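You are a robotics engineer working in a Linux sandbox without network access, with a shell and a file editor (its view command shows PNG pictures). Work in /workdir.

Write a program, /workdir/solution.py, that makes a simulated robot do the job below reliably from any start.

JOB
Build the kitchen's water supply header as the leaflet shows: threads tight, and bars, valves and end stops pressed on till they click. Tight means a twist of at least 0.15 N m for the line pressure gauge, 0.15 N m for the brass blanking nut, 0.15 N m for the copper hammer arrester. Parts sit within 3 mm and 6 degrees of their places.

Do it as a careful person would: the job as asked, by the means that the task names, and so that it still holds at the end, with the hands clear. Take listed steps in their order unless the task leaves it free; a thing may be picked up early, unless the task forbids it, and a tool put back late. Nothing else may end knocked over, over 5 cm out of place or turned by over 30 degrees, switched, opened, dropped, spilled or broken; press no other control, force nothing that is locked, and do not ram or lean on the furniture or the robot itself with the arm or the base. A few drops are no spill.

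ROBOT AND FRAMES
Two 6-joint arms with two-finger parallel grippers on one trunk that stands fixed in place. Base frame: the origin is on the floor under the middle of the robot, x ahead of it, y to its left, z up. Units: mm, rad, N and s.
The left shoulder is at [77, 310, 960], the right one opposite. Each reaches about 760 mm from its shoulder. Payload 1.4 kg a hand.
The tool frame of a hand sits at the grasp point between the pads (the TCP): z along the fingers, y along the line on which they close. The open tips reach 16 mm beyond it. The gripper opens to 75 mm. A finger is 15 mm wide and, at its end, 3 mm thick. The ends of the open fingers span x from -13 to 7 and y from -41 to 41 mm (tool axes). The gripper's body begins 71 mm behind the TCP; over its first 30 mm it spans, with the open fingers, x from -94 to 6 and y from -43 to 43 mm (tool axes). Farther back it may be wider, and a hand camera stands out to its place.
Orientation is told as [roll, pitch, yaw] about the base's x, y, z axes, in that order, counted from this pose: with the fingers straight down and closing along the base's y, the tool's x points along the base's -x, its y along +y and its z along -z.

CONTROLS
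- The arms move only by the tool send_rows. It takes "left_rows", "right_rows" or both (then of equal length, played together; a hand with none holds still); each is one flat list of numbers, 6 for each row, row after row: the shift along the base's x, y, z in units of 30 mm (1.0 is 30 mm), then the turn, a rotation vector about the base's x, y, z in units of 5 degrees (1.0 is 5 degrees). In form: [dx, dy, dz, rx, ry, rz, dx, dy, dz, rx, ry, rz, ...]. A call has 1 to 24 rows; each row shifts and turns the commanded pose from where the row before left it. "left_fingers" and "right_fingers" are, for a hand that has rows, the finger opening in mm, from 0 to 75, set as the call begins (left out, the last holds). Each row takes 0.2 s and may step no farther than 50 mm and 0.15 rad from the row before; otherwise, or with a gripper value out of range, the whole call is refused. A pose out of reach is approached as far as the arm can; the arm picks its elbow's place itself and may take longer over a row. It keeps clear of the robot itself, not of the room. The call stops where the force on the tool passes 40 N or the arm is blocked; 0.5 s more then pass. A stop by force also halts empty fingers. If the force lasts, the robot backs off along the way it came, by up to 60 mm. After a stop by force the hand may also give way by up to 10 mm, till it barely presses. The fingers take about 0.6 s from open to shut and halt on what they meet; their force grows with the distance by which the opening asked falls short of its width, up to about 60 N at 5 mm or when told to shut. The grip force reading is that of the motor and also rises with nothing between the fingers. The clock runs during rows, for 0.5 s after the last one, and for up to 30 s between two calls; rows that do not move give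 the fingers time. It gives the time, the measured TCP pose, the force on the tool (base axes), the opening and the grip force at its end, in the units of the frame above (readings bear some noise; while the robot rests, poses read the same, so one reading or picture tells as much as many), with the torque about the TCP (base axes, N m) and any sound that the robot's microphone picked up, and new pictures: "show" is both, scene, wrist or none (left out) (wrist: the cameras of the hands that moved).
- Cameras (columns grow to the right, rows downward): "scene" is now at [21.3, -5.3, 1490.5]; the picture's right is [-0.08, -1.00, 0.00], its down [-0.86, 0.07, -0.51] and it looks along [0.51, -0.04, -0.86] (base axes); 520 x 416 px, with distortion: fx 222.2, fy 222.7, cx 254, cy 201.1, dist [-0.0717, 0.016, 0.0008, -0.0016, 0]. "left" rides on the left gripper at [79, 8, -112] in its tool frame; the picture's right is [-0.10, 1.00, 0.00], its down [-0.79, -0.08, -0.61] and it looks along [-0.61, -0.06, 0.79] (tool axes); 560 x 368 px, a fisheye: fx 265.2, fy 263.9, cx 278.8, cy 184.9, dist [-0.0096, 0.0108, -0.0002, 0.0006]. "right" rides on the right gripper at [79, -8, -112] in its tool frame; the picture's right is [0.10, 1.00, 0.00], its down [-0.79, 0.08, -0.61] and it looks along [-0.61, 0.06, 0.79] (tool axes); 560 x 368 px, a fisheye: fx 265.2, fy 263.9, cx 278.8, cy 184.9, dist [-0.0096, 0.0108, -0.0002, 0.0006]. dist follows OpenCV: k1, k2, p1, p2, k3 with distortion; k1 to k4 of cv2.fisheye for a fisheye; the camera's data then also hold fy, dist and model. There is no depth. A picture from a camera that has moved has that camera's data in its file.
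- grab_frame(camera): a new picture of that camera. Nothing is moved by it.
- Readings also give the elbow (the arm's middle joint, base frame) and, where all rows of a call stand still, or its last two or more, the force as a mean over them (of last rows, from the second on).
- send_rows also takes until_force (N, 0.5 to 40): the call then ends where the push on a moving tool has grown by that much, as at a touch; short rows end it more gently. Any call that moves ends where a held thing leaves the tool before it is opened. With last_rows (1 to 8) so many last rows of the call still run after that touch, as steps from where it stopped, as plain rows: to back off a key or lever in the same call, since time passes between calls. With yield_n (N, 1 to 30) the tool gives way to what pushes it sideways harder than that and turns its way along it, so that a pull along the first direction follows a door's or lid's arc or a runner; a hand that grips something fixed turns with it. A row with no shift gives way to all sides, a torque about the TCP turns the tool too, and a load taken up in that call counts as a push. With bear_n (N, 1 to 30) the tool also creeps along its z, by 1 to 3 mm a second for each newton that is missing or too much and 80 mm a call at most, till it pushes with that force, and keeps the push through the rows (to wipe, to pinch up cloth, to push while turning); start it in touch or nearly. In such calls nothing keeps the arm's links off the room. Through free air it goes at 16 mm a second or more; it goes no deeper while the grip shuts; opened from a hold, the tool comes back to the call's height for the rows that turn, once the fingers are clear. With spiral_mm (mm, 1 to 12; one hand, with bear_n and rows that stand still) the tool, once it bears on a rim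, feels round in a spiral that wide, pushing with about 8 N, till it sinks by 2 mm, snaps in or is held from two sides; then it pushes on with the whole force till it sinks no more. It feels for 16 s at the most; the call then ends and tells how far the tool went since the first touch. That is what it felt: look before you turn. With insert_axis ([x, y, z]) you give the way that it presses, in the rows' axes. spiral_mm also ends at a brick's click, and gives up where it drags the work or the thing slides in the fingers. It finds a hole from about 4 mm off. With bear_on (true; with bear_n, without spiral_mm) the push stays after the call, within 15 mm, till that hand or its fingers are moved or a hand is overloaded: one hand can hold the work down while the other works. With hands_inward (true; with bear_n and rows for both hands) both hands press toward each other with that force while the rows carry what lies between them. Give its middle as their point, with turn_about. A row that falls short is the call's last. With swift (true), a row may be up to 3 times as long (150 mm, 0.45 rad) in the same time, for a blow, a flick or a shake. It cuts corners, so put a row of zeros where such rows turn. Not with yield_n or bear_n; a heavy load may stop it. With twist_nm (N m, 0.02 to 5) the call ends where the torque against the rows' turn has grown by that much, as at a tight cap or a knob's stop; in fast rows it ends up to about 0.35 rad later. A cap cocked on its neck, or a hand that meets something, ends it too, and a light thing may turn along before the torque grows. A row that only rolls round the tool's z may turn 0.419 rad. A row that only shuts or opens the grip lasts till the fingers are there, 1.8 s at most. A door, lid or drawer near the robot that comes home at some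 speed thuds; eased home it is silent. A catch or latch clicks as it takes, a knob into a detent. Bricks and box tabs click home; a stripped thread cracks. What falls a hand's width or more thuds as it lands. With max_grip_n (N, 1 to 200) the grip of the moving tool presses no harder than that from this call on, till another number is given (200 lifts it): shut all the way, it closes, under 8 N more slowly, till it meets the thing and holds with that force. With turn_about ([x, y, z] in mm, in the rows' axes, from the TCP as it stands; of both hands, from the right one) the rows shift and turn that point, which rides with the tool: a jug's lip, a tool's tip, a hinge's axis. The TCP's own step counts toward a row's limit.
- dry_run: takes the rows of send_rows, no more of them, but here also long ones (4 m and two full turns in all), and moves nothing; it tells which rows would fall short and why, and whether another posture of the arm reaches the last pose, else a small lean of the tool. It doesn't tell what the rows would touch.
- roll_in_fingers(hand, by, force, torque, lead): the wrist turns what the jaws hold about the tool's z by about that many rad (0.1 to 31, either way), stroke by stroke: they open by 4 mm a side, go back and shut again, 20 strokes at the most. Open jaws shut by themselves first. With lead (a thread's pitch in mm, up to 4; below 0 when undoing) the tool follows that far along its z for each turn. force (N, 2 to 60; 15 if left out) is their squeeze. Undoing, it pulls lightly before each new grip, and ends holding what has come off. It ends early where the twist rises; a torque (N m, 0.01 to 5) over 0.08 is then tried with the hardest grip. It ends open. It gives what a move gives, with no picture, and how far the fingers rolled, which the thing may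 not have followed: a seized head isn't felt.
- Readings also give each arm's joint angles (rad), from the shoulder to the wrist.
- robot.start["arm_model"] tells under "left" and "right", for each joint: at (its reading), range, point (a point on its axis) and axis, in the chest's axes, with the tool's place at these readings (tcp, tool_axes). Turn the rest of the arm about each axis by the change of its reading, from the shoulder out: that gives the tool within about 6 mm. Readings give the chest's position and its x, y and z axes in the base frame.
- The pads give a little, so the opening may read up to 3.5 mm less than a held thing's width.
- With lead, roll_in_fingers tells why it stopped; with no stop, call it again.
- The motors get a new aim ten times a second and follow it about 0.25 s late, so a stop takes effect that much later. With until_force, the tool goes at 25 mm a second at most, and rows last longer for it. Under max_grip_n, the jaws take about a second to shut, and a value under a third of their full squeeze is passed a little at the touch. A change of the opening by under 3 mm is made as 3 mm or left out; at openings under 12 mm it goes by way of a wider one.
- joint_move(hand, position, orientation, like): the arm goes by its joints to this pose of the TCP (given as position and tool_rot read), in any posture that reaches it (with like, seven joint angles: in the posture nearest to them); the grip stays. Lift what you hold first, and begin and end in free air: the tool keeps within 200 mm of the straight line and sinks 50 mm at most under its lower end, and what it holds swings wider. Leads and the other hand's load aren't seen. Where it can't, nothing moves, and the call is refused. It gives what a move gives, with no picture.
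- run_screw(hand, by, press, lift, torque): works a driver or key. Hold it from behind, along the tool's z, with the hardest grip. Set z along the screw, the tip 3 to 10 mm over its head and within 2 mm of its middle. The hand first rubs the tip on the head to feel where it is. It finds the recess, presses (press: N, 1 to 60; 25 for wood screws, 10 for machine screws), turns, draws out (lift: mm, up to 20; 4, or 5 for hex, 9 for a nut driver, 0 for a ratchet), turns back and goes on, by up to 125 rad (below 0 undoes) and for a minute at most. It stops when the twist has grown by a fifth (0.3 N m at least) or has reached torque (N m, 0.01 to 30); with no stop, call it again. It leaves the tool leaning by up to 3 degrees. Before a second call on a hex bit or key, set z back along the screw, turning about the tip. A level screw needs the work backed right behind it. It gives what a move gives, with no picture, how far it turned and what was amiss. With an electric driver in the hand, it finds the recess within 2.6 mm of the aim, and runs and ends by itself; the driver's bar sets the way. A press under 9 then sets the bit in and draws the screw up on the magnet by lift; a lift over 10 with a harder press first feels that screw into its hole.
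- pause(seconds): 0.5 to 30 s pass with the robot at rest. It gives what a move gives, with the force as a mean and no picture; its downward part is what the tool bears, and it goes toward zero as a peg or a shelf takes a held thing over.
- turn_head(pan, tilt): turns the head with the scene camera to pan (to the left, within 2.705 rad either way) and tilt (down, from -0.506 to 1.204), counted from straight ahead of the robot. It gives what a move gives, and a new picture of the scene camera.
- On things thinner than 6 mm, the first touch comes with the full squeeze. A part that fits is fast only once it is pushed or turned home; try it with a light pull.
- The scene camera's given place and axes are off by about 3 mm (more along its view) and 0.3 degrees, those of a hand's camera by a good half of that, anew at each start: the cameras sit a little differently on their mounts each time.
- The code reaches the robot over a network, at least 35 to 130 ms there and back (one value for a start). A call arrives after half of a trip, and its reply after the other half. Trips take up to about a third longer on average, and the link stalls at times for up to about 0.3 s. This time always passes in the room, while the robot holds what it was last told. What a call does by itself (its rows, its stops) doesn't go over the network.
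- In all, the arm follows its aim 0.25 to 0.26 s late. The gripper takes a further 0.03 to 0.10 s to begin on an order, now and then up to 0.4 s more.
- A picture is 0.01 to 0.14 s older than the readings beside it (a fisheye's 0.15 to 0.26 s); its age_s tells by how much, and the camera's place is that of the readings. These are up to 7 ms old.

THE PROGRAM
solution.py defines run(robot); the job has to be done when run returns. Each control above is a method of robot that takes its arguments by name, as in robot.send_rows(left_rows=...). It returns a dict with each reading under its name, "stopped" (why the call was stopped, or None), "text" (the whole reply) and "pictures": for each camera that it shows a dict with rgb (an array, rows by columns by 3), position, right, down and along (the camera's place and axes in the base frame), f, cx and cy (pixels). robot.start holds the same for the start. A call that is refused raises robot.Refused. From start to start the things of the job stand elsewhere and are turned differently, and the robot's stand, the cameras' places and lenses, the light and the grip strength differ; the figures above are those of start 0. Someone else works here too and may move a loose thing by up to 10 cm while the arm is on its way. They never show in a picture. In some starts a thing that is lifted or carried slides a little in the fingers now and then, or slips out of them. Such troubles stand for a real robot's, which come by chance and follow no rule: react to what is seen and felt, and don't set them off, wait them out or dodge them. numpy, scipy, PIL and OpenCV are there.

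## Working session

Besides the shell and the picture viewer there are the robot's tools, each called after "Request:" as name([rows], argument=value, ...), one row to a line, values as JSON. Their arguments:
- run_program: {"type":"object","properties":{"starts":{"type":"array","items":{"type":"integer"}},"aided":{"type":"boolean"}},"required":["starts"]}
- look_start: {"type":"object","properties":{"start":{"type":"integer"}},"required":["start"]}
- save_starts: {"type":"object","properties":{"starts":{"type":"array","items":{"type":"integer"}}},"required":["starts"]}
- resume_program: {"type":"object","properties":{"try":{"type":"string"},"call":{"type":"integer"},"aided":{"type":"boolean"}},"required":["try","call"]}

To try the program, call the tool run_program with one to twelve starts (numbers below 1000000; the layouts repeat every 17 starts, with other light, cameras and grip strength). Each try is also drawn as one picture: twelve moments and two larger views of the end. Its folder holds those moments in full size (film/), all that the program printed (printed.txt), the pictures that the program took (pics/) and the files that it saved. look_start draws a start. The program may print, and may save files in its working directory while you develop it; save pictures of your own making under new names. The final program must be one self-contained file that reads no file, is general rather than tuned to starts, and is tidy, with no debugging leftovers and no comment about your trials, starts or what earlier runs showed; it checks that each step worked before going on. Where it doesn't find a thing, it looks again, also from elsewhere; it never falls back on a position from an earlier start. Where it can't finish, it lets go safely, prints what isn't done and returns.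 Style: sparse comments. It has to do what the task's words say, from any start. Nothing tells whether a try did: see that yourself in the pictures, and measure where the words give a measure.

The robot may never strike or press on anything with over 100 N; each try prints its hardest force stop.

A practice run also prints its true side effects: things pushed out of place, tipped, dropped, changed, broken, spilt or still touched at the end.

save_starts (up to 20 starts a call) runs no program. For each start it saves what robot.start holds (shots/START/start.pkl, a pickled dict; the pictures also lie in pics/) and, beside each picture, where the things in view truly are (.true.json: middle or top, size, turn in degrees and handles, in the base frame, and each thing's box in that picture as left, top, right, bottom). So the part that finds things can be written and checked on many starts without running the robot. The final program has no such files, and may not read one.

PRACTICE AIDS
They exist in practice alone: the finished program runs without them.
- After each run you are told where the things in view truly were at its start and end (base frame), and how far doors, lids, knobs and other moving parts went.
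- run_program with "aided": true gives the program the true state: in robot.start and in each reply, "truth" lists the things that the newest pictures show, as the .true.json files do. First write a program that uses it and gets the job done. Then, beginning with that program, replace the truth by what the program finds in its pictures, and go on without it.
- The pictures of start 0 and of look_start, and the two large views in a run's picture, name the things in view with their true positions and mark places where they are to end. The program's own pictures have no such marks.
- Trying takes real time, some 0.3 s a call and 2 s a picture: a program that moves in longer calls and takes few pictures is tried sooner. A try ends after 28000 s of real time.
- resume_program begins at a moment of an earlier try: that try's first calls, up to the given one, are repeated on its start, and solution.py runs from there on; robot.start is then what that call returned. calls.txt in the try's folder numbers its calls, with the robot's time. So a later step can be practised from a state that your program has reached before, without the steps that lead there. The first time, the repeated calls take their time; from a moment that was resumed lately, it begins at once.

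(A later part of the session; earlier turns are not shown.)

```bash
cd /workdir; cat src/d_arm.py
```

```text
# ---------------------------------------------------------------- moving

class Trouble(Exception):
    pass


class Stopped(Trouble):
    """The robot ended a move early."""


def blend(A, B, count):
    step = difference(B, A)
    return [nudged(A, step * (i + 1) / count) for i in range(count)]


def subdivide(poses, mm, degrees):
    path = []
    for A, B in zip(poses, poses[1:]):
        step = difference(B, A)
        path += blend(A, B, int(max(norm(step[:3]) / mm, norm(step[3:]) / DEG / degrees)) + 1)
    return path


def hand_points(gap, sign):
    """Points on the skin of a hand; those of the fingers come first."""
    points = []
    for z, back in ((16, -4), (10, -9), (3, -15), (-5, -23), (-15, -33), (-27, -45), (-40, -64), (-52, -84), (-68, -90)):
        for x, y in itertools.product(np.linspace(7, back, 3 if z > -20 else 4), (0, 3 + 0.25 * (16 - z))):
            points += [[x, gap / 2 + y, z], [x, -gap / 2 - y, z]]
    points += itertools.product((6, -27, -60, -94), (-45, -22, 0, 22, 45), (-71, -101))
    points += itertools.product((-5, -85), (-30, 0, 30), (-140, -180))
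    points += [[x, 8 * sign, -128] for x in (15, 30, 45, 60)]
    points += [[84, 8 * sign, -118] + 18 * unit(way) for way in itertools.product((-1, 0, 1), repeat=3) if any(way)]
    return np.array(points, float)


FINGER_POINTS = 124
WEIGHTS = dict(bar=3.3, nut=0.5, gauge=0.8, arrester=1.0, valve=0.4, pipe=0.1, stop=0.3)


class Relief:
    """How high things stand over each spot of the bench; the leaflet's stands rise behind the board."""

    CELL, CORNER, SIZE = 2.0, np.array([200.0, -780.0]), (360, 780)
    ROOMS = (0, 2, 4, 6, 10, 16, 24)

    def __init__(self, solids, board):
        x, y = np.indices(self.SIZE) * self.CELL + (self.CORNER - board[:2])[:, None, None]
        heights = (board[2] - 18 + 4 * np.maximum(x - np.where(abs(y) < 455, 112, 210), 0)).astype(np.float32)
        for corners in sorted(solids, key=lambda c: c[:, 2].max()):
            cells = np.round((corners[:, :2] - self.CORNER)[:, ::-1] / self.CELL).astype(np.int32)
            cv2.fillConvexPoly(heights, cv2.convexHull(cells), float(corners[:, 2].max()))
        discs = [cv2.getStructuringElement(cv2.MORPH_ELLIPSE, (room + 1, room + 1)) for room in self.ROOMS]
        self.layers = np.stack([cv2.dilate(heights, disc) for disc in discs], -1)

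    def over(self, points):
        cells = np.clip(np.round((points[..., :2] - self.CORNER) / self.CELL), 0, np.array(self.SIZE) - 1).astype(int)
        return self.layers[cells[..., 0], cells[..., 1]]

    def clearance(self, T, points):
        """The room around points that ride on each of these poses; it only grows on the way up."""
        X = points @ np.swapaxes(T[..., :3, :3], -1, -2) + T[..., None, :3, 3]
        return np.minimum(X[..., 2:].astype(np.float32) - self.over(X), np.float32(self.ROOMS)).max(-1).min(-1)


class Arm:
    PLAY = np.array([0.11, 0, 0, 0, 0.05, 0]) * DEG
    SAG = np.array([0, 0.045, 0.07, 0.15, 0.15, 0]) * DEG
    STIFFNESS, STRAIN = np.array([80, 80, 80, 10, 10, 10]), 17 * DEG
    FRICTION = np.array([0.13, 0.08, 0.14, 0.21, 0.21, 0.16]) * DEG
    SLACK = np.diag((np.array([0.06, 0.04, 0.04, 0.08, 0.06, 0.1]) * DEG) ** 2)

    def __init__(self, rig, side):
        start, world = rig.robot.start, rig.world
        self.rig, self.side, self.sign = rig, side, 1 if side == "left" else -1
        self.chain, self.home = Chain(start, side), tool_pose((280, self.sign * 465, 965), 0, 5 * DEG)
        self.given_mount = inverse(self.chain.start_tool) @ camera_pose(start["pictures"][side])
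        self.offsets = world.add(Angles(), np.diag((np.array([1, 1, 1, 3, 2, 3]) * DEG) ** 2))
        self.base = world.add(Frame(pose(self.chain.points[0])), spread([6, 5, 3], [0.4, 0.7, 0.3]))
        self.mount = world.add(Frame(self.given_mount), spread(2, 0.2))
        self.q, self.read, self.aim = self.chain.start_q, self.chain.start_tool, self.chain.start_tool
        self.gap, self.play, self.travel = start[side + "_finger_gap"], np.zeros(6), 0.0
        self.force, self.torque, self.unsure = np.zeros(3), np.zeros(3), 0.5
        self.last = Stance(self, self.bent(self.q), self.gap, world.add(Angles(), self.SLACK))
        self.covers, self.load, self.shut, self.lead, self.wrench = {}, None, False, np.zeros(6), np.zeros(6)

    def cover(self, gap):
        return self.covers.get(round(gap)) or self.covers.setdefault(round(gap), hand_shape(round(gap)))

    def bent(self, q):
        strain = self.chain.solve(self.aim) - q
        strain -= np.clip(strain, -0.4 * DEG, 0.4 * DEG)
        return q + self.play + self.SAG * (self.chain.gravity(q) - self.STIFFNESS * strain)

    def pass_through(self, q):
        self.play = np.clip(self.play - (q - self.q), -self.PLAY, self.PLAY)
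        self.travel += abs(q - self.q).max()
        self.q = q

    def note(self, read):
        self.read = read
        self.pass_through(self.chain.solve(read))

    @property
    def stance(self):
        if self.travel > 0.002 or abs(self.gap - self.last.gap) > 1:
            kept = 0.9 * np.exp(-self.travel / 0.3)
            slack = self.rig.world.add(Angles(kept * self.last.slack.value), (1 - kept ** 2) * self.SLACK,
                                       [(self.last.slack, kept * np.eye(6))])
            self.last, self.travel = Stance(self, self.bent(self.q), self.gap, slack), 0.0
        elif self.travel:
            self.last, self.travel = Stance(self, self.bent(self.q), self.gap, self.last.slack), 0.0
        return self.last

    @property
    def T(self):
        return self.stance.tool()

    def true_joints(self, T):
        return self.chain.solve(pose(self.chain.points[0]) @ inverse(self.base.value) @ T)

    def true_pose(self, q):
        return self.base.value @ shifted(self.chain.forward(q)[0], -self.chain.points[0])

    def ease(self, T):
        """How far, in degrees, the joints stay from their limits and the elbow from being straight."""
        q = self.true_joints(T)
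        q[..., 2] = np.minimum(q[..., 2], self.chain.solve(T)[..., 2])
        low = np.maximum(self.chain.low + np.maximum(self.offsets.value, 0), [-9, -9, 0.53, -9, -9, -9])
        high = self.chain.high + np.minimum(self.offsets.value, 0)
        return (np.minimum(q - low, high - q) * [1, 1, 0.7, 1, 1, 1]).min(-1) / DEG

    def torques(self, J, T, wrench):
        """What the motors add to carry the load and to put out a force and twist at the pads."""
        W = lever(T[:3, :3] @ PINCH).T @ (wrench * [1, 1, 1, 1000, 1000, 1000])
        if self.load:
            middle = apply(self.load.frame.value, self.load.shape.middle)
            W = W + lever(T[:3, :3] @ middle)[2] * WEIGHTS[self.load.kind]
        return np.clip(J.T @ W / 1000, -self.STRAIN * self.STIFFNESS, self.STRAIN * self.STIFFNESS)

    def orders(self, path, wrenches):
        """For each true pose: the readings there, the orders that hold it, and the width of friction's band."""
        slack = 0.9 * self.stance.slack.value
        start = previous = self.true_joints(self.T)
        play, rows = self.play, []
        for T, wrench in zip(path, wrenches):
            if self.ease(T) < -4:
                raise Trouble(f"the {self.side} arm can't reach {np.round(T[:3, 3])}")
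            q = self.true_joints(T)
            gravity, motor = self.chain.gravity(q), self.torques(self.chain.forward(q)[1], T, wrench)
            play = np.clip(play - (q - previous), -self.PLAY, self.PLAY)
            read = q - self.offsets.value - self.SAG * (gravity - motor) - play - slack * np.exp(-abs(q - start).max() / 0.3)
            rows.append((read, read + motor / self.STIFFNESS, self.FRICTION + 0.04 * abs(gravity - motor) * DEG * [0, 1, 0.5, 1, 0, 0]))
            previous = q
        return np.swapaxes(rows, 0, 1)

    def send(self, joints, rest=0, fingers=None, **options):
        """Plays these orders for the joints, one a row."""
        aims = [self.aim]
        for q in joints:
            aims += subdivide([aims[-1], self.chain.forward(q)[0]], 49, 8.5)
        steps = [difference(B, A) for A, B in zip(aims, aims[1:])] + [np.zeros(6)] * rest
        if fingers is not None:
            self.shut = fingers == 0
            options[self.side + "_fingers"] = float(np.clip(fingers, 0, 75))
        for first in range(0, len(steps), 24):
            rows = np.array(steps[first:first + 24]) / np.r_[[30] * 3, [5 * DEG] * 3]
            reply = self.rig.call("send_rows", **{self.side + "_rows": rows.ravel().tolist()}, **options)
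            self.aim = aims[min(first + 24, len(aims) - 1)]
            if reply["stopped"]:
                self.aim, self.unsure, self.wrench = self.read, 5.0, np.zeros(6)
                raise Stopped(reply["stopped"])

    def play_path(self, path, wrenches=None, free=False, **options):
        """Takes the tool through these true poses, one a row. In free air, the miss corrects later orders."""
        wrenches = np.zeros((len(path), 6)) if wrenches is None else wrenches
        reads, holds, bands = self.orders(path, wrenches)
        lead, joints = self.lead, []
        for read, before, hold, band in zip(reads, [self.q, *reads], holds, bands):
            lead = np.clip(lead + (read - before) / (0.1 * DEG), -1, 1)
            joints.append(hold + lead * band)
        self.unsure = min(self.unsure + 0.05 + abs(reads[-1] - self.q).max(), max(self.unsure, 0.7))
        for q in reads[:-1]:
            self.pass_through(q)
        self.lead, self.wrench = lead, wrenches[-1]
        self.send(joints, **options)
        if free:
            self.unsure /= 1 + self.unsure
            self.aim = self.chain.forward(self.chain.solve(self.aim) - self.unsure * (reads[-1] - self.q))[0]

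    def follow(self, poses, mm=40, degrees=7, **options):
        self.play_path(subdivide([self.T, *poses], mm, degrees), **options)

    def skin(self, gap=None):
        points = hand_points(self.gap if gap is None else gap, self.sign)
        return np.vstack([points, apply(self.load.frame.value, self.load.shape.skin)]) if self.load else points

    def swing(self, A, B, relief, skin):
        """A path by the joints that passes over everything."""
        a, b = self.true_joints(A), self.true_joints(B)
        needed = min(15, relief.clearance(np.array([A, B]), skin).min() - 2)
        middle = np.r_[(a[0] + b[0]) / 2, self.true_joints(self.home)[1:5], (a[5] + b[5]) / 2]
        for detour, rise in itertools.product(([], [middle]), np.array([0, 3, 6, 10, 15, 22, 30]) * DEG):
            corners = [a, a - rise * np.eye(6)[1], *detour, b - rise * np.eye(6)[1], b]
            path = np.array([self.true_pose(q) for p, r in zip(corners, corners[1:])
                             for q in np.linspace(p, r, int(abs(r - p).max() / DEG) + 2)[1:]])
            if relief.clearance(path, skin).min() >= needed:
                return path
        raise Trouble(f"the {self.side} arm finds no free way")

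    def rise(self, T, relief, skin):
        """How far straight above this pose the tool is clear of what stands around."""
        heights = np.arange(0, 121, 6.0)
        poses = np.array([shifted(T, EZ * h) for h in heights])
        high = apply(T, skin)[:, 2].min() + heights > BENCH_HEIGHT + 60
        enough = high & (relief.clearance(poses, skin) >= 16) | (self.ease(pose(EZ * 6) @ poses) < 0) | (heights == heights[-1])
        return heights[enough.argmax()]

    def go(self, goal, relief, fingers=None):
        """Goes straight up, swings over, and comes straight down on the goal."""
        skin = self.skin(self.gap if fingers is None else fingers)
        up, down = self.rise(self.T, relief, self.skin()), self.rise(goal, relief, skin)
        A, B = shifted(self.T, EZ * up), shifted(goal, EZ * down)
        mm, degrees = (28, 6) if self.load else (42, 7.5)
        if up:
            self.follow([A], mm=12)
        path, last = [], A
        way = self.swing(A, B, relief, skin)
        for T, following in zip(way, way[1:]):
            step = difference(following, last)
            if norm(step[:3]) > mm or norm(step[3:]) > degrees * DEG:
                path.append(last := T)
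        path += [B] + ([B] + subdivide([B, goal], 12, degrees) if down else [])
        self.play_path(path, free=True, fingers=fingers, rest=1)

    def creep(self, T, mm=0.8, tries=4, point=np.zeros(3)):
        """Works against the joints' friction till a point on the tool is where this pose puts it."""
        for attempt in range(tries + 1):
            miss = (apply(T, point) - apply(self.T, point)) * [1, 1, 0.4]
            if norm(miss) < mm * (1 + 0.15 * attempt) and norm(difference(T, self.T)[3:]) < 1.2 * DEG:
                return True
            if attempt < tries:
                self.lead = np.zeros(6)
                self.play_path([T], free=True)
        return False

    def push(self, T, wrench, rows=4, **options):
        wrenches = np.linspace(self.wrench, np.r_[wrench, 0, 0, 0][:6], rows + 1)[1:]
        self.play_path([T] * rows, wrenches, **options)

    def set_fingers(self, gap, **options):
        self.send([], 1, gap, **options)


class Rig:
    def __init__(self, robot):
        self.robot, self.world, self.clicked = robot, World(), set()
        self.arms = self.left, self.right = Arm(self, "left"), Arm(self, "right")

    def call(self, name, **arguments):
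        try:
            reply = getattr(self.robot, name)(**arguments)
        except self.robot.Refused as refusal:
            raise Trouble(f"{name} was refused: {refusal}")
        if any(line.startswith("heard") and ("snap" in line or "click" in line) for line in reply["text"].splitlines()):
            self.clicked |= {arm.load for arm in self.arms}
        for arm in self.arms:
            if arm.side + "_position" in reply:
                turn = Rotation.from_euler("xyz", reply[arm.side + "_tool_rot"]).as_matrix()
                arm.note(pose(reply[arm.side + "_position"], turn @ FINGERS_DOWN))
                arm.gap = reply[arm.side + "_finger_gap"]
                arm.force, arm.torque = (np.array(reply[arm.side + k]) for k in ("_wrist_force", "_ft_torque"))
        return reply

    def shoot(self, arm):
        picture = self.call("grab_frame", camera=arm.side)["pictures"][arm.side]
        arm.note(camera_pose(picture) @ inverse(arm.given_mount))
        return Shot(picture, arm.mount, arm, {a: a.stance for a in self.arms})

    def overview(self, pan=0.0, tilt=0.95):
        picture = self.call("turn_head", pan=pan, tilt=tilt)["pictures"]["scene"]
        mount = self.world.add(Frame(camera_pose(picture)), spread(3, 0.3))
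        return Shot(picture, mount, None, {a: a.stance for a in self.arms})

    def settle(self, shots=()):
        needed = [t.frame for t in self.world.things]
        for arm in self.arms:
            needed += [arm.offsets, arm.base, arm.mount, arm.last.slack]
        for shot in shots:
            needed += [shot.mount] + [stance.slack for stance in shot.stances.values()]
        self.world.settle(needed)

    def relief(self, without=()):
        things = [t for t in self.world.things if not t.holder and t not in without]
        return Relief([apply(t.T, part) for t in things for part in t.shape.parts], self.world.things[0].p)

    def attach(self, thing, mate, T, noise):
        """Takes a thing to lie at this pose, as surely as its mate's pose is known."""
        thing.frame = self.world.add(Frame(T), noise, [(mate.frame, lever(T[:3, 3] - mate.p))])

    def rehome(self, thing, holder, noise):
        """Lets a thing ride on a hand from now on, or stay where it is."""
        T, slopes = thing.holder.stance.carry(thing.frame) if thing.holder else (thing.T, [(thing.frame, np.eye(6))])
        frame = Frame(T)
        if holder:
            frame.value = inverse(holder.T) @ T
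            back = both(holder.T[:3, :3].T)
            slopes += [(u, -J) for u, J in holder.stance.carry(frame)[1] if u is not frame]
            slopes, noise = [(u, back @ J) for u, J in slopes], back @ noise @ back.T
        if thing.holder:
            thing.holder.load = None
        thing.frame, thing.holder = self.world.add(frame, noise, slopes), holder
        if holder:
            holder.load = thing
```

```bash
cd /workdir; cat src/e_plan.py; cat src/f_work.py
```

```text
# ---------------------------------------------------------------- choosing grasps

PINCH, SHALLOW_PINCH = np.array([-1, 0, 8.0]), np.array([1, 0, 11.5])
YAWS = np.arange(36) * 10 * DEG
SPINS = np.array([upright(0, yaw) for yaw in YAWS])
TURNED = (np.arange(36)[:, None] + np.arange(36)) % 36
WIDTHS = dict(bar=15.4, nut=27, gauge=49.2, arrester=24.6, valve=26, pipe=15.4, stop=24.6)
HEIGHTS = dict(nut=(14, 17, 20), gauge=(39, 43), arrester=(45, 60, 75), valve=(40, 46, 52), pipe=(52, 60, 68), stop=(16, 20))
LYING_HEIGHTS = dict(nut=(11.5, 14, 17), gauge=(39, 43), arrester=(45, 60), valve=(2, 15, 29, 40, 46, 56), pipe=(20, 37, 52, 60), stop=(13, 16, 20))
THREADED = ("nut", "gauge", "arrester")


def stands(T):
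    return T[2, 2] > 0.95


def end_over_end(thing, T):
    return T @ pose(EZ * 2 * thing.shape.middle[2], rot(EX * np.pi))


def span(thing, grasp):
    """How wide a thing is between the pads: across it, or from end to end."""
    return 2 * thing.shape.middle[2] if abs(grasp[2, 1]) > 0.8 else WIDTHS[thing.kind]


def pinch_points(thing, standing):
    """Where the pads may take a thing, and what speaks against each place."""
    if thing.kind == "bar":
        return [((PORTS[i], 0, 41), 0) for i in (1, 2) if FITTINGS[thing.colour][i] == "valve"]
    if standing:
        return [((0, 0, z), 0.25 * i * i) for i, z in enumerate(HEIGHTS[thing.kind])]
    return [((0, 0, z), float(not 5 < z < 2 * thing.shape.middle[2] - 5)) for z in LYING_HEIGHTS[thing.kind]]


def over_stroke(costs, steps):
    """The worst cost on a clockwise stroke of so many yaw steps."""
    return costs[..., (np.arange(36)[:, None] - np.arange(steps + 1)) % 36].max(-1)


def best(costs):
    return np.unravel_index(costs.argmin(), costs.shape)


class Grasps:
    """The ways to hold a thing, each at all yaws around it, with a cost for each."""

    def __init__(self, thing, standing):
        tilts = np.arange(0, 76, 5) if standing else np.arange(-180, 180, 7.5)
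        pinches = [(PINCH, 0)] + [(SHALLOW_PINCH, 1)] * (not standing or thing.kind in ("nut", "stop"))
        ways = [(pose(point) @ SPINS @ tool_pose(0, 0, tilt * DEG) @ pose(-pinch), cost + more)
                for point, cost in pinch_points(thing, standing) for pinch, more in pinches for tilt in tilts]
        if not standing and thing.kind in ("valve", "stop", "nut"):
            ways += [(pose(EZ * thing.shape.middle[2]) @ SPINS @ pose(-EY * pinch[2] * way, rot(EX * way * np.pi / 2) @ FINGERS_DOWN), 1 + more)
                     for way in (1, -1) for pinch, more in pinches]
        self.poses = np.array([poses for poses, _ in ways])
        self.widths = np.array([span(thing, G) for G in self.poses[:, 0]])
        hands = {width: [hand_shape(width + spare) for spare in (5, 16)] for width in set(self.widths)}
        room = np.array([np.min([hand.distance((thing.shape.skin - G[:, None, :3, 3]) @ G[:, :3, :3]) for hand in hands[width]], (0, 2))
                         for G, width in zip(self.poses, self.widths)])
        self.base = np.where(room > 0.3, np.array([cost for _, cost in ways])[:, None], np.inf)

    def around(self, arm, T, relief):
        """What speaks against each grasp of a thing at this pose, from the reach and the room there."""
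        tools = T @ self.poses
        tilt, lean = np.arccos(np.clip(-tools[..., 2, 2], -1, 1)), abs(tools[..., 2, 1])
        ease, room, able = np.zeros(tilt.shape), np.zeros(tilt.shape), (tilt < 76 * DEG) & (lean < 0.45)
        ease[able] = np.minimum(arm.ease(tools[able]), arm.ease(pose(EZ * 35) @ tools[able]) + 2)
        for width in set(self.widths):
            able = (ease > 1) & (self.widths == width)[:, None]
            room[able] = relief.clearance(tools[able], hand_points(width + 7, arm.sign))
        with np.errstate(divide="ignore"):
            return (5 / np.maximum(ease - 1, 0)) ** 2 + (4 / np.maximum(room, 0)) ** 2 + 0.2 * tilt ** 2 + 8 * lean ** 2


class Leg:
    """One trip of a thing in one hand; it ends at the thing's place or at a rest on the way."""

    def __init__(self, cost, start, arm, grasp, end, final):
        self.cost, self.start, self.arm, self.grasp, self.end, self.final = cost, start, arm, grasp, end, final


def rests(thing, board, relief, any_way):
    """Free places on the bench where a thing can be left for a new grasp, each with a cost for every spin about its axis."""
    def free(poses, footprint):
        points = np.array([apply(T, footprint) for T in poses])
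        x, y, _ = np.moveaxis(points - board.p, -1, 0)
        clear = (relief.over(points)[..., -1] < board.p[2] - 16) & (x > -228) & (abs(y) < 530)
        return list(itertools.compress(poses, clear.all(1)))

    def thinned(poses, count):
        return poses[::len(poses) // count + 1]

    if thing.kind == "bar":
        poses = [upright(board.p + [x, y, -18], yaw) for x in (-205, -170, -135, -70) for y in range(-510, 511, 60) for yaw in YAWS[::3]]
        return [(T, np.where(YAWS > 0, np.inf, 0)) for T in thinned(free(poses, thing.shape.skin), 60)]
    poses = [upright(board.p + [x, y, -18]) for x in (-150, -190) for y in range(-160, 161, 40)]
    spots = free(poses, RING * WIDTHS[thing.kind] * 0.7)
    if not any_way:
        return [(T, np.zeros(36)) for T in spots]
    found = [(T, np.zeros(36)) for T in thinned(spots, 6)]
    if thing.kind in ("valve", "stop", "nut", "gauge") and thing.T[2, 2] < -0.7:
        found += [(end_over_end(thing, T), np.zeros(36)) for T in thinned(spots, 4)]
    on_side = pose(EZ * WIDTHS[thing.kind] / 2, rot(EY * np.pi / 2)) @ pose(-EZ * thing.shape.middle[2])
    for spot, yaw in itertools.product(thinned(free(poses, RING * thing.shape.reach), 3), YAWS[::3]):
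        T = spot @ upright(0, yaw) @ on_side
        rolls = (abs((T @ SPINS)[:, 2, 0] + 0.1) > 0.2) & (thing.kind == "valve")
        found.append((T, np.where(rolls, np.inf, 1 + np.sin(yaw) ** 2)))
    return found


def first_leg(arms, thing, starts, grasps, goal, board, relief, toll):
    """The first trip on the cheapest way from one of the starts to the goal, by rests that each cost a toll."""
    def costs(T):
        return np.array([grasps.around(arm, T, relief) for arm in arms], np.float32)

    taking, stations = np.array([grasps.base + costs(T) for T in starts]), []
    spins = np.where((YAWS > 0) & (thing.kind in ("bar", "valve")), np.inf, 0)
    ends = [(goal, over_stroke(costs(goal), 3 * (thing.kind in THREADED)), spins)]
    for count in range(5):
        onward = np.min([(table[..., TURNED[:, left < np.inf]] + left[left < np.inf]).min(-1, initial=np.inf)
                         for _, table, left in ends], 0)
        if count == 4 or (taking + onward).min() < 1 + toll * (count + 1):
            break
        stations = stations or [(T, costs(T), extra) for T, extra in rests(thing, board, relief, not stands(thing.T))]
        leaving = (grasps.base + onward).astype(np.float32)
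        useful = np.isfinite(leaving).any(-1)
        ends[1:] = [(T, table, toll + extra + (table[useful][:, TURNED] + leaving[useful][:, None]).min((0, 2), initial=np.inf))
                    for T, table, extra in stations]
    start, a, n, i = best(taking + onward)
    end, spin = best(np.array([table[a, n, TURNED[i]] + left for _, table, left in ends]))
    return Leg((taking + onward).min(), starts[start], arms[a], grasps.poses[n, i], ends[end][0] @ SPINS[spin], end == 0)
# ---------------------------------------------------------------- handling

# How far over its seat a part first meets its mate, and below what height it has surely slipped in.
MATES = dict(bar=(21, 17), valve=(18, 14.8), pipe=(21, 17), stop=(18.6, 13.5),
             nut=(11.4, 9.9), gauge=(11.4, 9.9), arrester=(11.4, 9.9))
PITCH = 1.5


class Lost(Trouble):
    """A thing isn't where it was thought to be."""

    def __init__(self, thing, how):
        super().__init__(f"the {thing.name} {how}")
        self.thing = thing


def orbit(T, centre, angle, step=8):
    count = int(abs(angle) / DEG / step) + 1
    return [upright(centre, a) @ pose(-centre) @ T for a in np.linspace(0, angle, count + 1)[1:]]


def downward(forces):
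    return -np.outer(forces, np.eye(6)[2])


def offsets(thing, seat):
    """Where a part's foot, or both ends of a bar, lie from the seat."""
    points = np.outer((-120, 120) if thing.kind == "bar" else 0, EX)
    return apply(inverse(seat) @ thing.T, points) - points


def mated(thing, seat):
    off = offsets(thing, seat)
    return stands(thing.T) and norm(off[:, :2], axis=1).max() < 4 and off[:, 2].max() < MATES[thing.kind][1]


def is_tight(twists):
    """Whether these twists beyond the free run, in N m, end well over what is asked."""
    return any(len(twists) >= count and twists[-count:].mean() > least for count, least in ((1, 0.35), (2, 0.26), (4, 0.19)))


def resting_doubts(thing):
    if stands(thing.T) and thing.kind != "bar":
        return [([1, 1, 0.2], [0.3, 0.3, 2]), ([4, 4, 1], [1, 1, 15])]
    return [([1, 1, 0.3], 0.3 if thing.kind == "bar" else 2), ([4, 4, 2], 2 if thing.kind == "bar" else 8)]


class Hands(Rig):
    def __init__(self, robot):
        super().__init__(robot)
        self.known_grasps, self.taken_from = {}, None

    def go_home(self, arm):
        if norm(arm.T[:3, 3] - arm.home[:3, 3]) > 30:
            arm.go(arm.home, self.relief())

    def clear_for(self, arm):
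        self.go_home(self.left if arm is self.right else self.right)

    def look(self, arm, thing, doubts):
        """Takes a picture and learns from it. Tells if it shows this thing, within one of these doubts about its pose."""
        shot, world, found = self.shoot(arm), self.world, []
        for mm, degrees in doubts:
            frame = thing.frame
            self.rehome(thing, thing.holder, spread(mm, degrees))
            found = world.match([shot], [thing], (6, 3, 1.5) if np.max(mm) > 3 else (3, 1.5))
            if quality(found) > 0.45:
                world.accept(found)
                break
            thing.frame = frame
        near = [t for t in world.things if t is not thing and norm(t.p - arm.T[:3, 3]) < 200 + t.shape.reach]
        world.accept([s for s in world.match([shot], near) if s.held > 0.4 * s.count])
        self.settle()
        self.shown(shot, thing, quality(found), mm)
        return quality(found) > 0.45

    def spots(self, thing, relief):
        """Free spots on the bench in front of the board."""
        spots = apply(self.world.things[0].T, [[x, y, -18] for x in (-150, -190) for y in range(-120, 121, 40)])
        around = RING * ([25, 165, 0] if thing.kind == "bar" else 16)
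        return [s for s in spots if relief.over(s + around)[:, -1].max() < s[2] + 2]

    def grasps(self, thing):
        key = thing.name, stands(thing.T)
        if key not in self.known_grasps:
            self.known_grasps[key] = Grasps(thing, key[1])
        return self.known_grasps[key]

    def plan(self, thing, goal, toll=2):
        relief, frame = self.relief([thing]), thing.frame
        ends = [frame.value]
        if thing.kind == "valve" and thing.T[2, 2] < 0.7:
            ends.append(end_over_end(thing, thing.T))
        legs = [first_leg(self.arms, Thing(thing.kind, thing.colour, thing.shape, Frame(T)), self.grasps(thing),
                          goal, relief, self.spots(thing, relief), toll) for T in ends]
        choice = np.argmin([leg.cost for leg in legs])
        if choice:
            shift = lever(ends[1][:3, 3] - thing.p)
            thing.frame = self.world.add(Frame(ends[1]), spread(0.1, 0.1), [(frame, shift)])
        return legs[choice]

    def opening(self, arm, thing, poses):
        """The finger gap that leaves the most room around a thing."""
        relief, width = self.relief([thing]), span(thing, inverse(thing.T) @ poses[0])
        spares = np.array([7, 10, 14, 18, 24, 30][:6 if stands(thing.T) else 4])
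        fingers = [hand_points(width + spare, arm.sign)[:FINGER_POINTS] for spare in spares]
        room = np.minimum(spares / 2, [relief.clearance(np.array(poses), points).min() + 2 for points in fingers])
        return min(75, width + spares[np.argmax(room + spares / 100)])

    def reach(self, arm, thing, grasp, gap):
        """Brings the open fingers around a thing, if a look from above it finds it in place."""
        self.clear_for(arm)
        relief, tool = self.relief(), thing.T @ grasp
        above = max(25, arm.rise(tool, relief, arm.skin(gap)))
        arm.go(shifted(tool, EZ * above), relief, gap)
        if not self.look(arm, thing, resting_doubts(thing)):
            raise Lost(thing, "isn't where it was")
        if stands(thing.T) and thing.kind not in ("bar", "valve"):
            grasp = upright(0, heading((inverse(thing.T) @ tool)[:3, 1]) - heading(grasp[:3, 1])) @ grasp
        aside = (thing.T @ grasp)[:3, 3] - tool[:3, 3]
        tool = thing.T @ grasp
        arm.follow([shifted(tool, EZ * above)] * int(norm(aside) > 3) + [tool], mm=12, rest=1, free=True)
        arm.creep(tool, 1.4, point=PINCH)

    def take(self, arm, thing, grasp):
        self.reach(arm, thing, grasp, self.opening(arm, thing, [thing.T @ grasp]))
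        arm.set_fingers(0)
        self.taken_from = thing.T
        self.rehome(thing, arm, spread(1, 1.5))
        self.check_grip(arm)

    def check_grip(self, arm):
        thing = arm.load
        if arm.gap < min(WIDTHS[thing.kind], span(thing, inverse(thing.frame.value))) - 7:
            self.rehome(thing, None, spread(1, 1))
            raise Lost(thing, "isn't in the fingers")

    def check_load(self, arm):
        self.check_grip(arm)
        if not self.look(arm, arm.load, [(1, 2), ([4, 1, 4], [2, 8, 4]), ([7, 2, 7], [4, 20, 10])]):
            raise Trouble(f"the {arm.load.name} can't be made out in the fingers")

    def release(self, arm, T):
        """Takes the force off the held thing, lets go of it and rises clear."""
        thing = arm.load
        arm.push(T, [0, 0, -WEIGHTS[thing.kind]], 2 + int(abs(arm.wrench[2]) / 5))
        gap = self.opening(arm, thing, [T])
        self.rehome(thing, None, spread(0.7, 1))
        arm.wrench = np.zeros(6)
        arm.set_fingers(gap)
        self.withdraw(arm, T)

    def withdraw(self, arm, T):
        arm.follow([shifted(T, EZ * max(25, arm.rise(T, self.relief(), arm.skin())))], mm=12, rest=1, free=True)

    @staticmethod
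    def holding(arm, T, height=0.0, aside=0.0):
        """The tool's pose that puts the held thing at this pose, or over it."""
        return shifted(T, EZ * height + aside) @ inverse(arm.load.frame.value)

    def leeway(self, arm, tools):
        """The lesser of the joints' ease and of the room around the hand, at each of these poses."""
        return np.minimum(arm.ease(tools), self.relief().clearance(tools, hand_points(arm.gap + 7, arm.sign)))

    def set_down(self, arm, T):
        thing = arm.load
        arm.go(self.holding(arm, T, 14), self.relief())
        self.check_load(arm)
        arm.follow([self.holding(arm, T, 4)], mm=4, free=True)
        arm.play_path([self.holding(arm, T, h) for h in (2, 0, -1, -1)], downward([0, 0, 1, 2]))
        self.release(arm, self.holding(arm, T))
        thing.frame.value = shifted(T, (apply(thing.T, thing.shape.middle) - apply(T, thing.shape.middle)) * [1, 1, 0])
        if not self.look(arm, thing, [([1.5, 1.5, 0.5], [0.3, 0.3, 3])] + resting_doubts(thing)[1:]):
            raise Lost(thing, "didn't stay where it was put")

    def put_away(self, arm):
        """Sets the held thing down wherever the present grip allows."""
        thing = arm.load
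        choices = rests(thing, self.spots(thing, self.relief()), lying=True)
        choices.append((self.taken_from, np.where(YAWS > 0, np.inf, 20)))
        poses = np.array([T @ SPINS for T, _ in choices]).reshape(-1, 4, 4)
        tools = poses @ inverse(thing.frame.value)
        costs = np.ravel([extra for _, extra in choices]) + 30 / np.maximum(self.leeway(arm, tools), 0.01) + tools[:, 2, 2]
        self.set_down(arm, poses[costs.argmin()])

    def lower(self, arm, place):
        """Brings the held thing down on its mate, trying around the aim till it slips in."""
        thing = arm.load
        lip, miss = MATES[thing.kind][0], np.zeros(3)
        arm.go(self.holding(arm, place(), lip + 11), self.relief())
        for attempt in range(14):
            if attempt % 2 == 0:
                self.check_load(arm)
            if self.leeway(arm, self.holding(arm, place(), 3)) < 0:
                raise Trouble(f"the {thing.name} sits badly in the fingers")
            aside = RING[7 * attempt % 20] * np.clip(0.25 * (attempt - 2), 0, 1.8) - np.clip(0.5 * miss, -0.7, 0.7)
            T = self.holding(arm, place(), lip, aside)
            arm.follow([shifted(T, EZ * 4)], mm=4, free=True)
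            arm.creep(shifted(T, EZ * 4), point=thing.frame.value[:3, 3])
            depths, forces = np.array([-1.5, 1, 1, 1, 1, 1]), np.array([0, 0, 1, 2.5, 4, 4])
            if thing.kind == "bar":
                depths, forces = depths + forces / 2, 2 * forces
            arm.play_path([shifted(T, -EZ * depth) for depth in depths], downward(forces), rest=1)
            if thing.kind in THREADED or thing.kind == "bar" or mated(thing, place()):
                self.check_load(arm)
            self.trace("lower", thing, attempt, difference(thing.T, place()))
            if mated(thing, place()):
                return
            miss = (thing.p - place()[:3, 3]) * [1, 1, 0]
            arm.push(T, [0, 0, 0], 2)
            arm.follow([shifted(T, EZ * 11)], mm=5, free=True)
        raise Trouble(f"the {thing.name} doesn't go in")

    def press(self, arm, place, clicks):
        """Pushes the held thing home, harder and harder till it clicks; a pipe only has to reach its stop."""
        thing = arm.load
        for force in (4, 9, 14, 19, 24, 28, 32):
            T = self.holding(arm, place())
            path = blend(arm.T, T, 4) if force == 4 else [T] * 3
            arm.play_path(path, downward(np.linspace(-arm.wrench[2], force, len(path) + 1)[1:]), rest=1)
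            height = offsets(thing, place())[:, 2].max()
            self.trace("press", thing, force, arm.force, difference(thing.T, place()))
            if self.clicks > clicks or thing.kind == "pipe" and force > 4 and height < 2:
                break
        self.release(arm, T)

    def catch_thread(self, arm, place):
        """Gives the held part a first turn while bearing on it."""
        height = offsets(arm.load, place())[0, 2]
        path = np.array(orbit(self.holding(arm, place(), height), place()[:3, 3], -60 * DEG, 6))
        path = path[:max(2, np.cumprod(self.leeway(arm, path) > 1.5).sum())]
        arm.play_path(path, downward([4] * len(path)))
        self.check_load(arm)
        self.release(arm, path[-1])

    def best_stroke(self, thing, seat):
        grasps, relief, choices = self.grasps(thing), self.relief([thing]), []
        for arm in self.arms:
            costs = grasps.base + np.maximum(*(grasps.around(arm, upright(p), relief) for p in (thing.p, seat[:3, 3])))
            for steps in (3, 4, 6, 9, 12):
                stroke = over_stroke(costs, steps)
                choices.append((stroke.min() + 20 / steps, arm, grasps.poses[best(stroke)], YAWS[steps]))
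        return min(choices, key=lambda choice: choice[0])[1:]

    def stroke(self, arm, start, centre, angle, free_twist):
        """Grips and turns clockwise. Once the free twist is given, it goes in short pieces and ends where the twist grows."""
        path, twists = orbit(start, centre, -angle, 8 if free_twist is None else 4), []
        pieces = [[start] * 3 + path] if free_twist is None else [[start] * 3] + [path[i:i + 3] for i in range(0, len(path), 3)]
        for piece in pieces:
            arm.play_path(piece, downward([3] * len(piece)), fingers=0)
            twists.append(arm.torque[2] + cross(arm.T[:3, 3] - centre, arm.force)[2] / 1000)
            self.trace("turn", arm, difference(arm.T, piece[-1]), arm.torque[2] * 10, twists[-1] * 10, arm.force, arm.gap)
            if free_twist is not None and is_tight(np.array(twists[1:]) - free_twist):
                break
        return piece[-1], twists[free_twist is not None:]

    def screw(self, thing, place):
        """Turns a part that has caught its thread, stroke by stroke, till it is tight."""
        arm, grasp, angle = self.best_stroke(thing, place())
        height = offsets(thing, place())[0, 2]
        start = pose(place()[:3, 3] + EZ * height) @ grasp
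        gap = self.opening(arm, thing, orbit(start, place()[:3, 3], -angle))
        self.trace("stroke", thing, arm.side, apply(grasp, PINCH), angle / DEG, gap)
        self.reach(arm, thing, inverse(thing.T) @ start, gap)
        free, lowest, idle = [0.07], np.inf, 0
        for count in itertools.count(1):
            centre = place()[:3, 3]
            start = pose(centre + EZ * max(height, 0)) @ grasp
            arm.creep(start, 3, point=PINCH)
            end, twists = self.stroke(arm, start, centre, angle, np.median(free) if height < 1 else None)
            tight = is_tight(np.array(twists) - np.median(free))
            turned = wrap(heading(start[:3, 1]) - heading(end[:3, 1]))
            arm.play_path([end] * 3 + orbit(end, centre, turned), fingers=gap, rest=1, free=True)
            height, idle = height - PITCH * turned / (2 * np.pi), idle + turned
            thing.frame.value = upright([*thing.p[:2], centre[2] + height], heading(thing.T[:3, 0]) - turned)
            if tight or count % 4 == 0 or height < 1.5:
                if not self.look(arm, thing, [([0.3, 0.3, 1], [1, 1, 15]), (2, [3, 3, 20])]) or not mated(thing, place()):
                    raise Lost(thing, "has left its thread")
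                height = offsets(thing, place())[0, 2]
                if height < lowest - 0.5:
                    lowest, idle = height, 0
            self.trace("screw", thing, count, height, int(tight), idle / DEG, np.median(free) * 10)
            if height > 0.5:
                free += twists
            if tight and height < 1.2:
                return self.withdraw(arm, start)
            if idle > 3.2 * np.pi:
                raise Trouble(f"the {thing.name} doesn't get tight")
```

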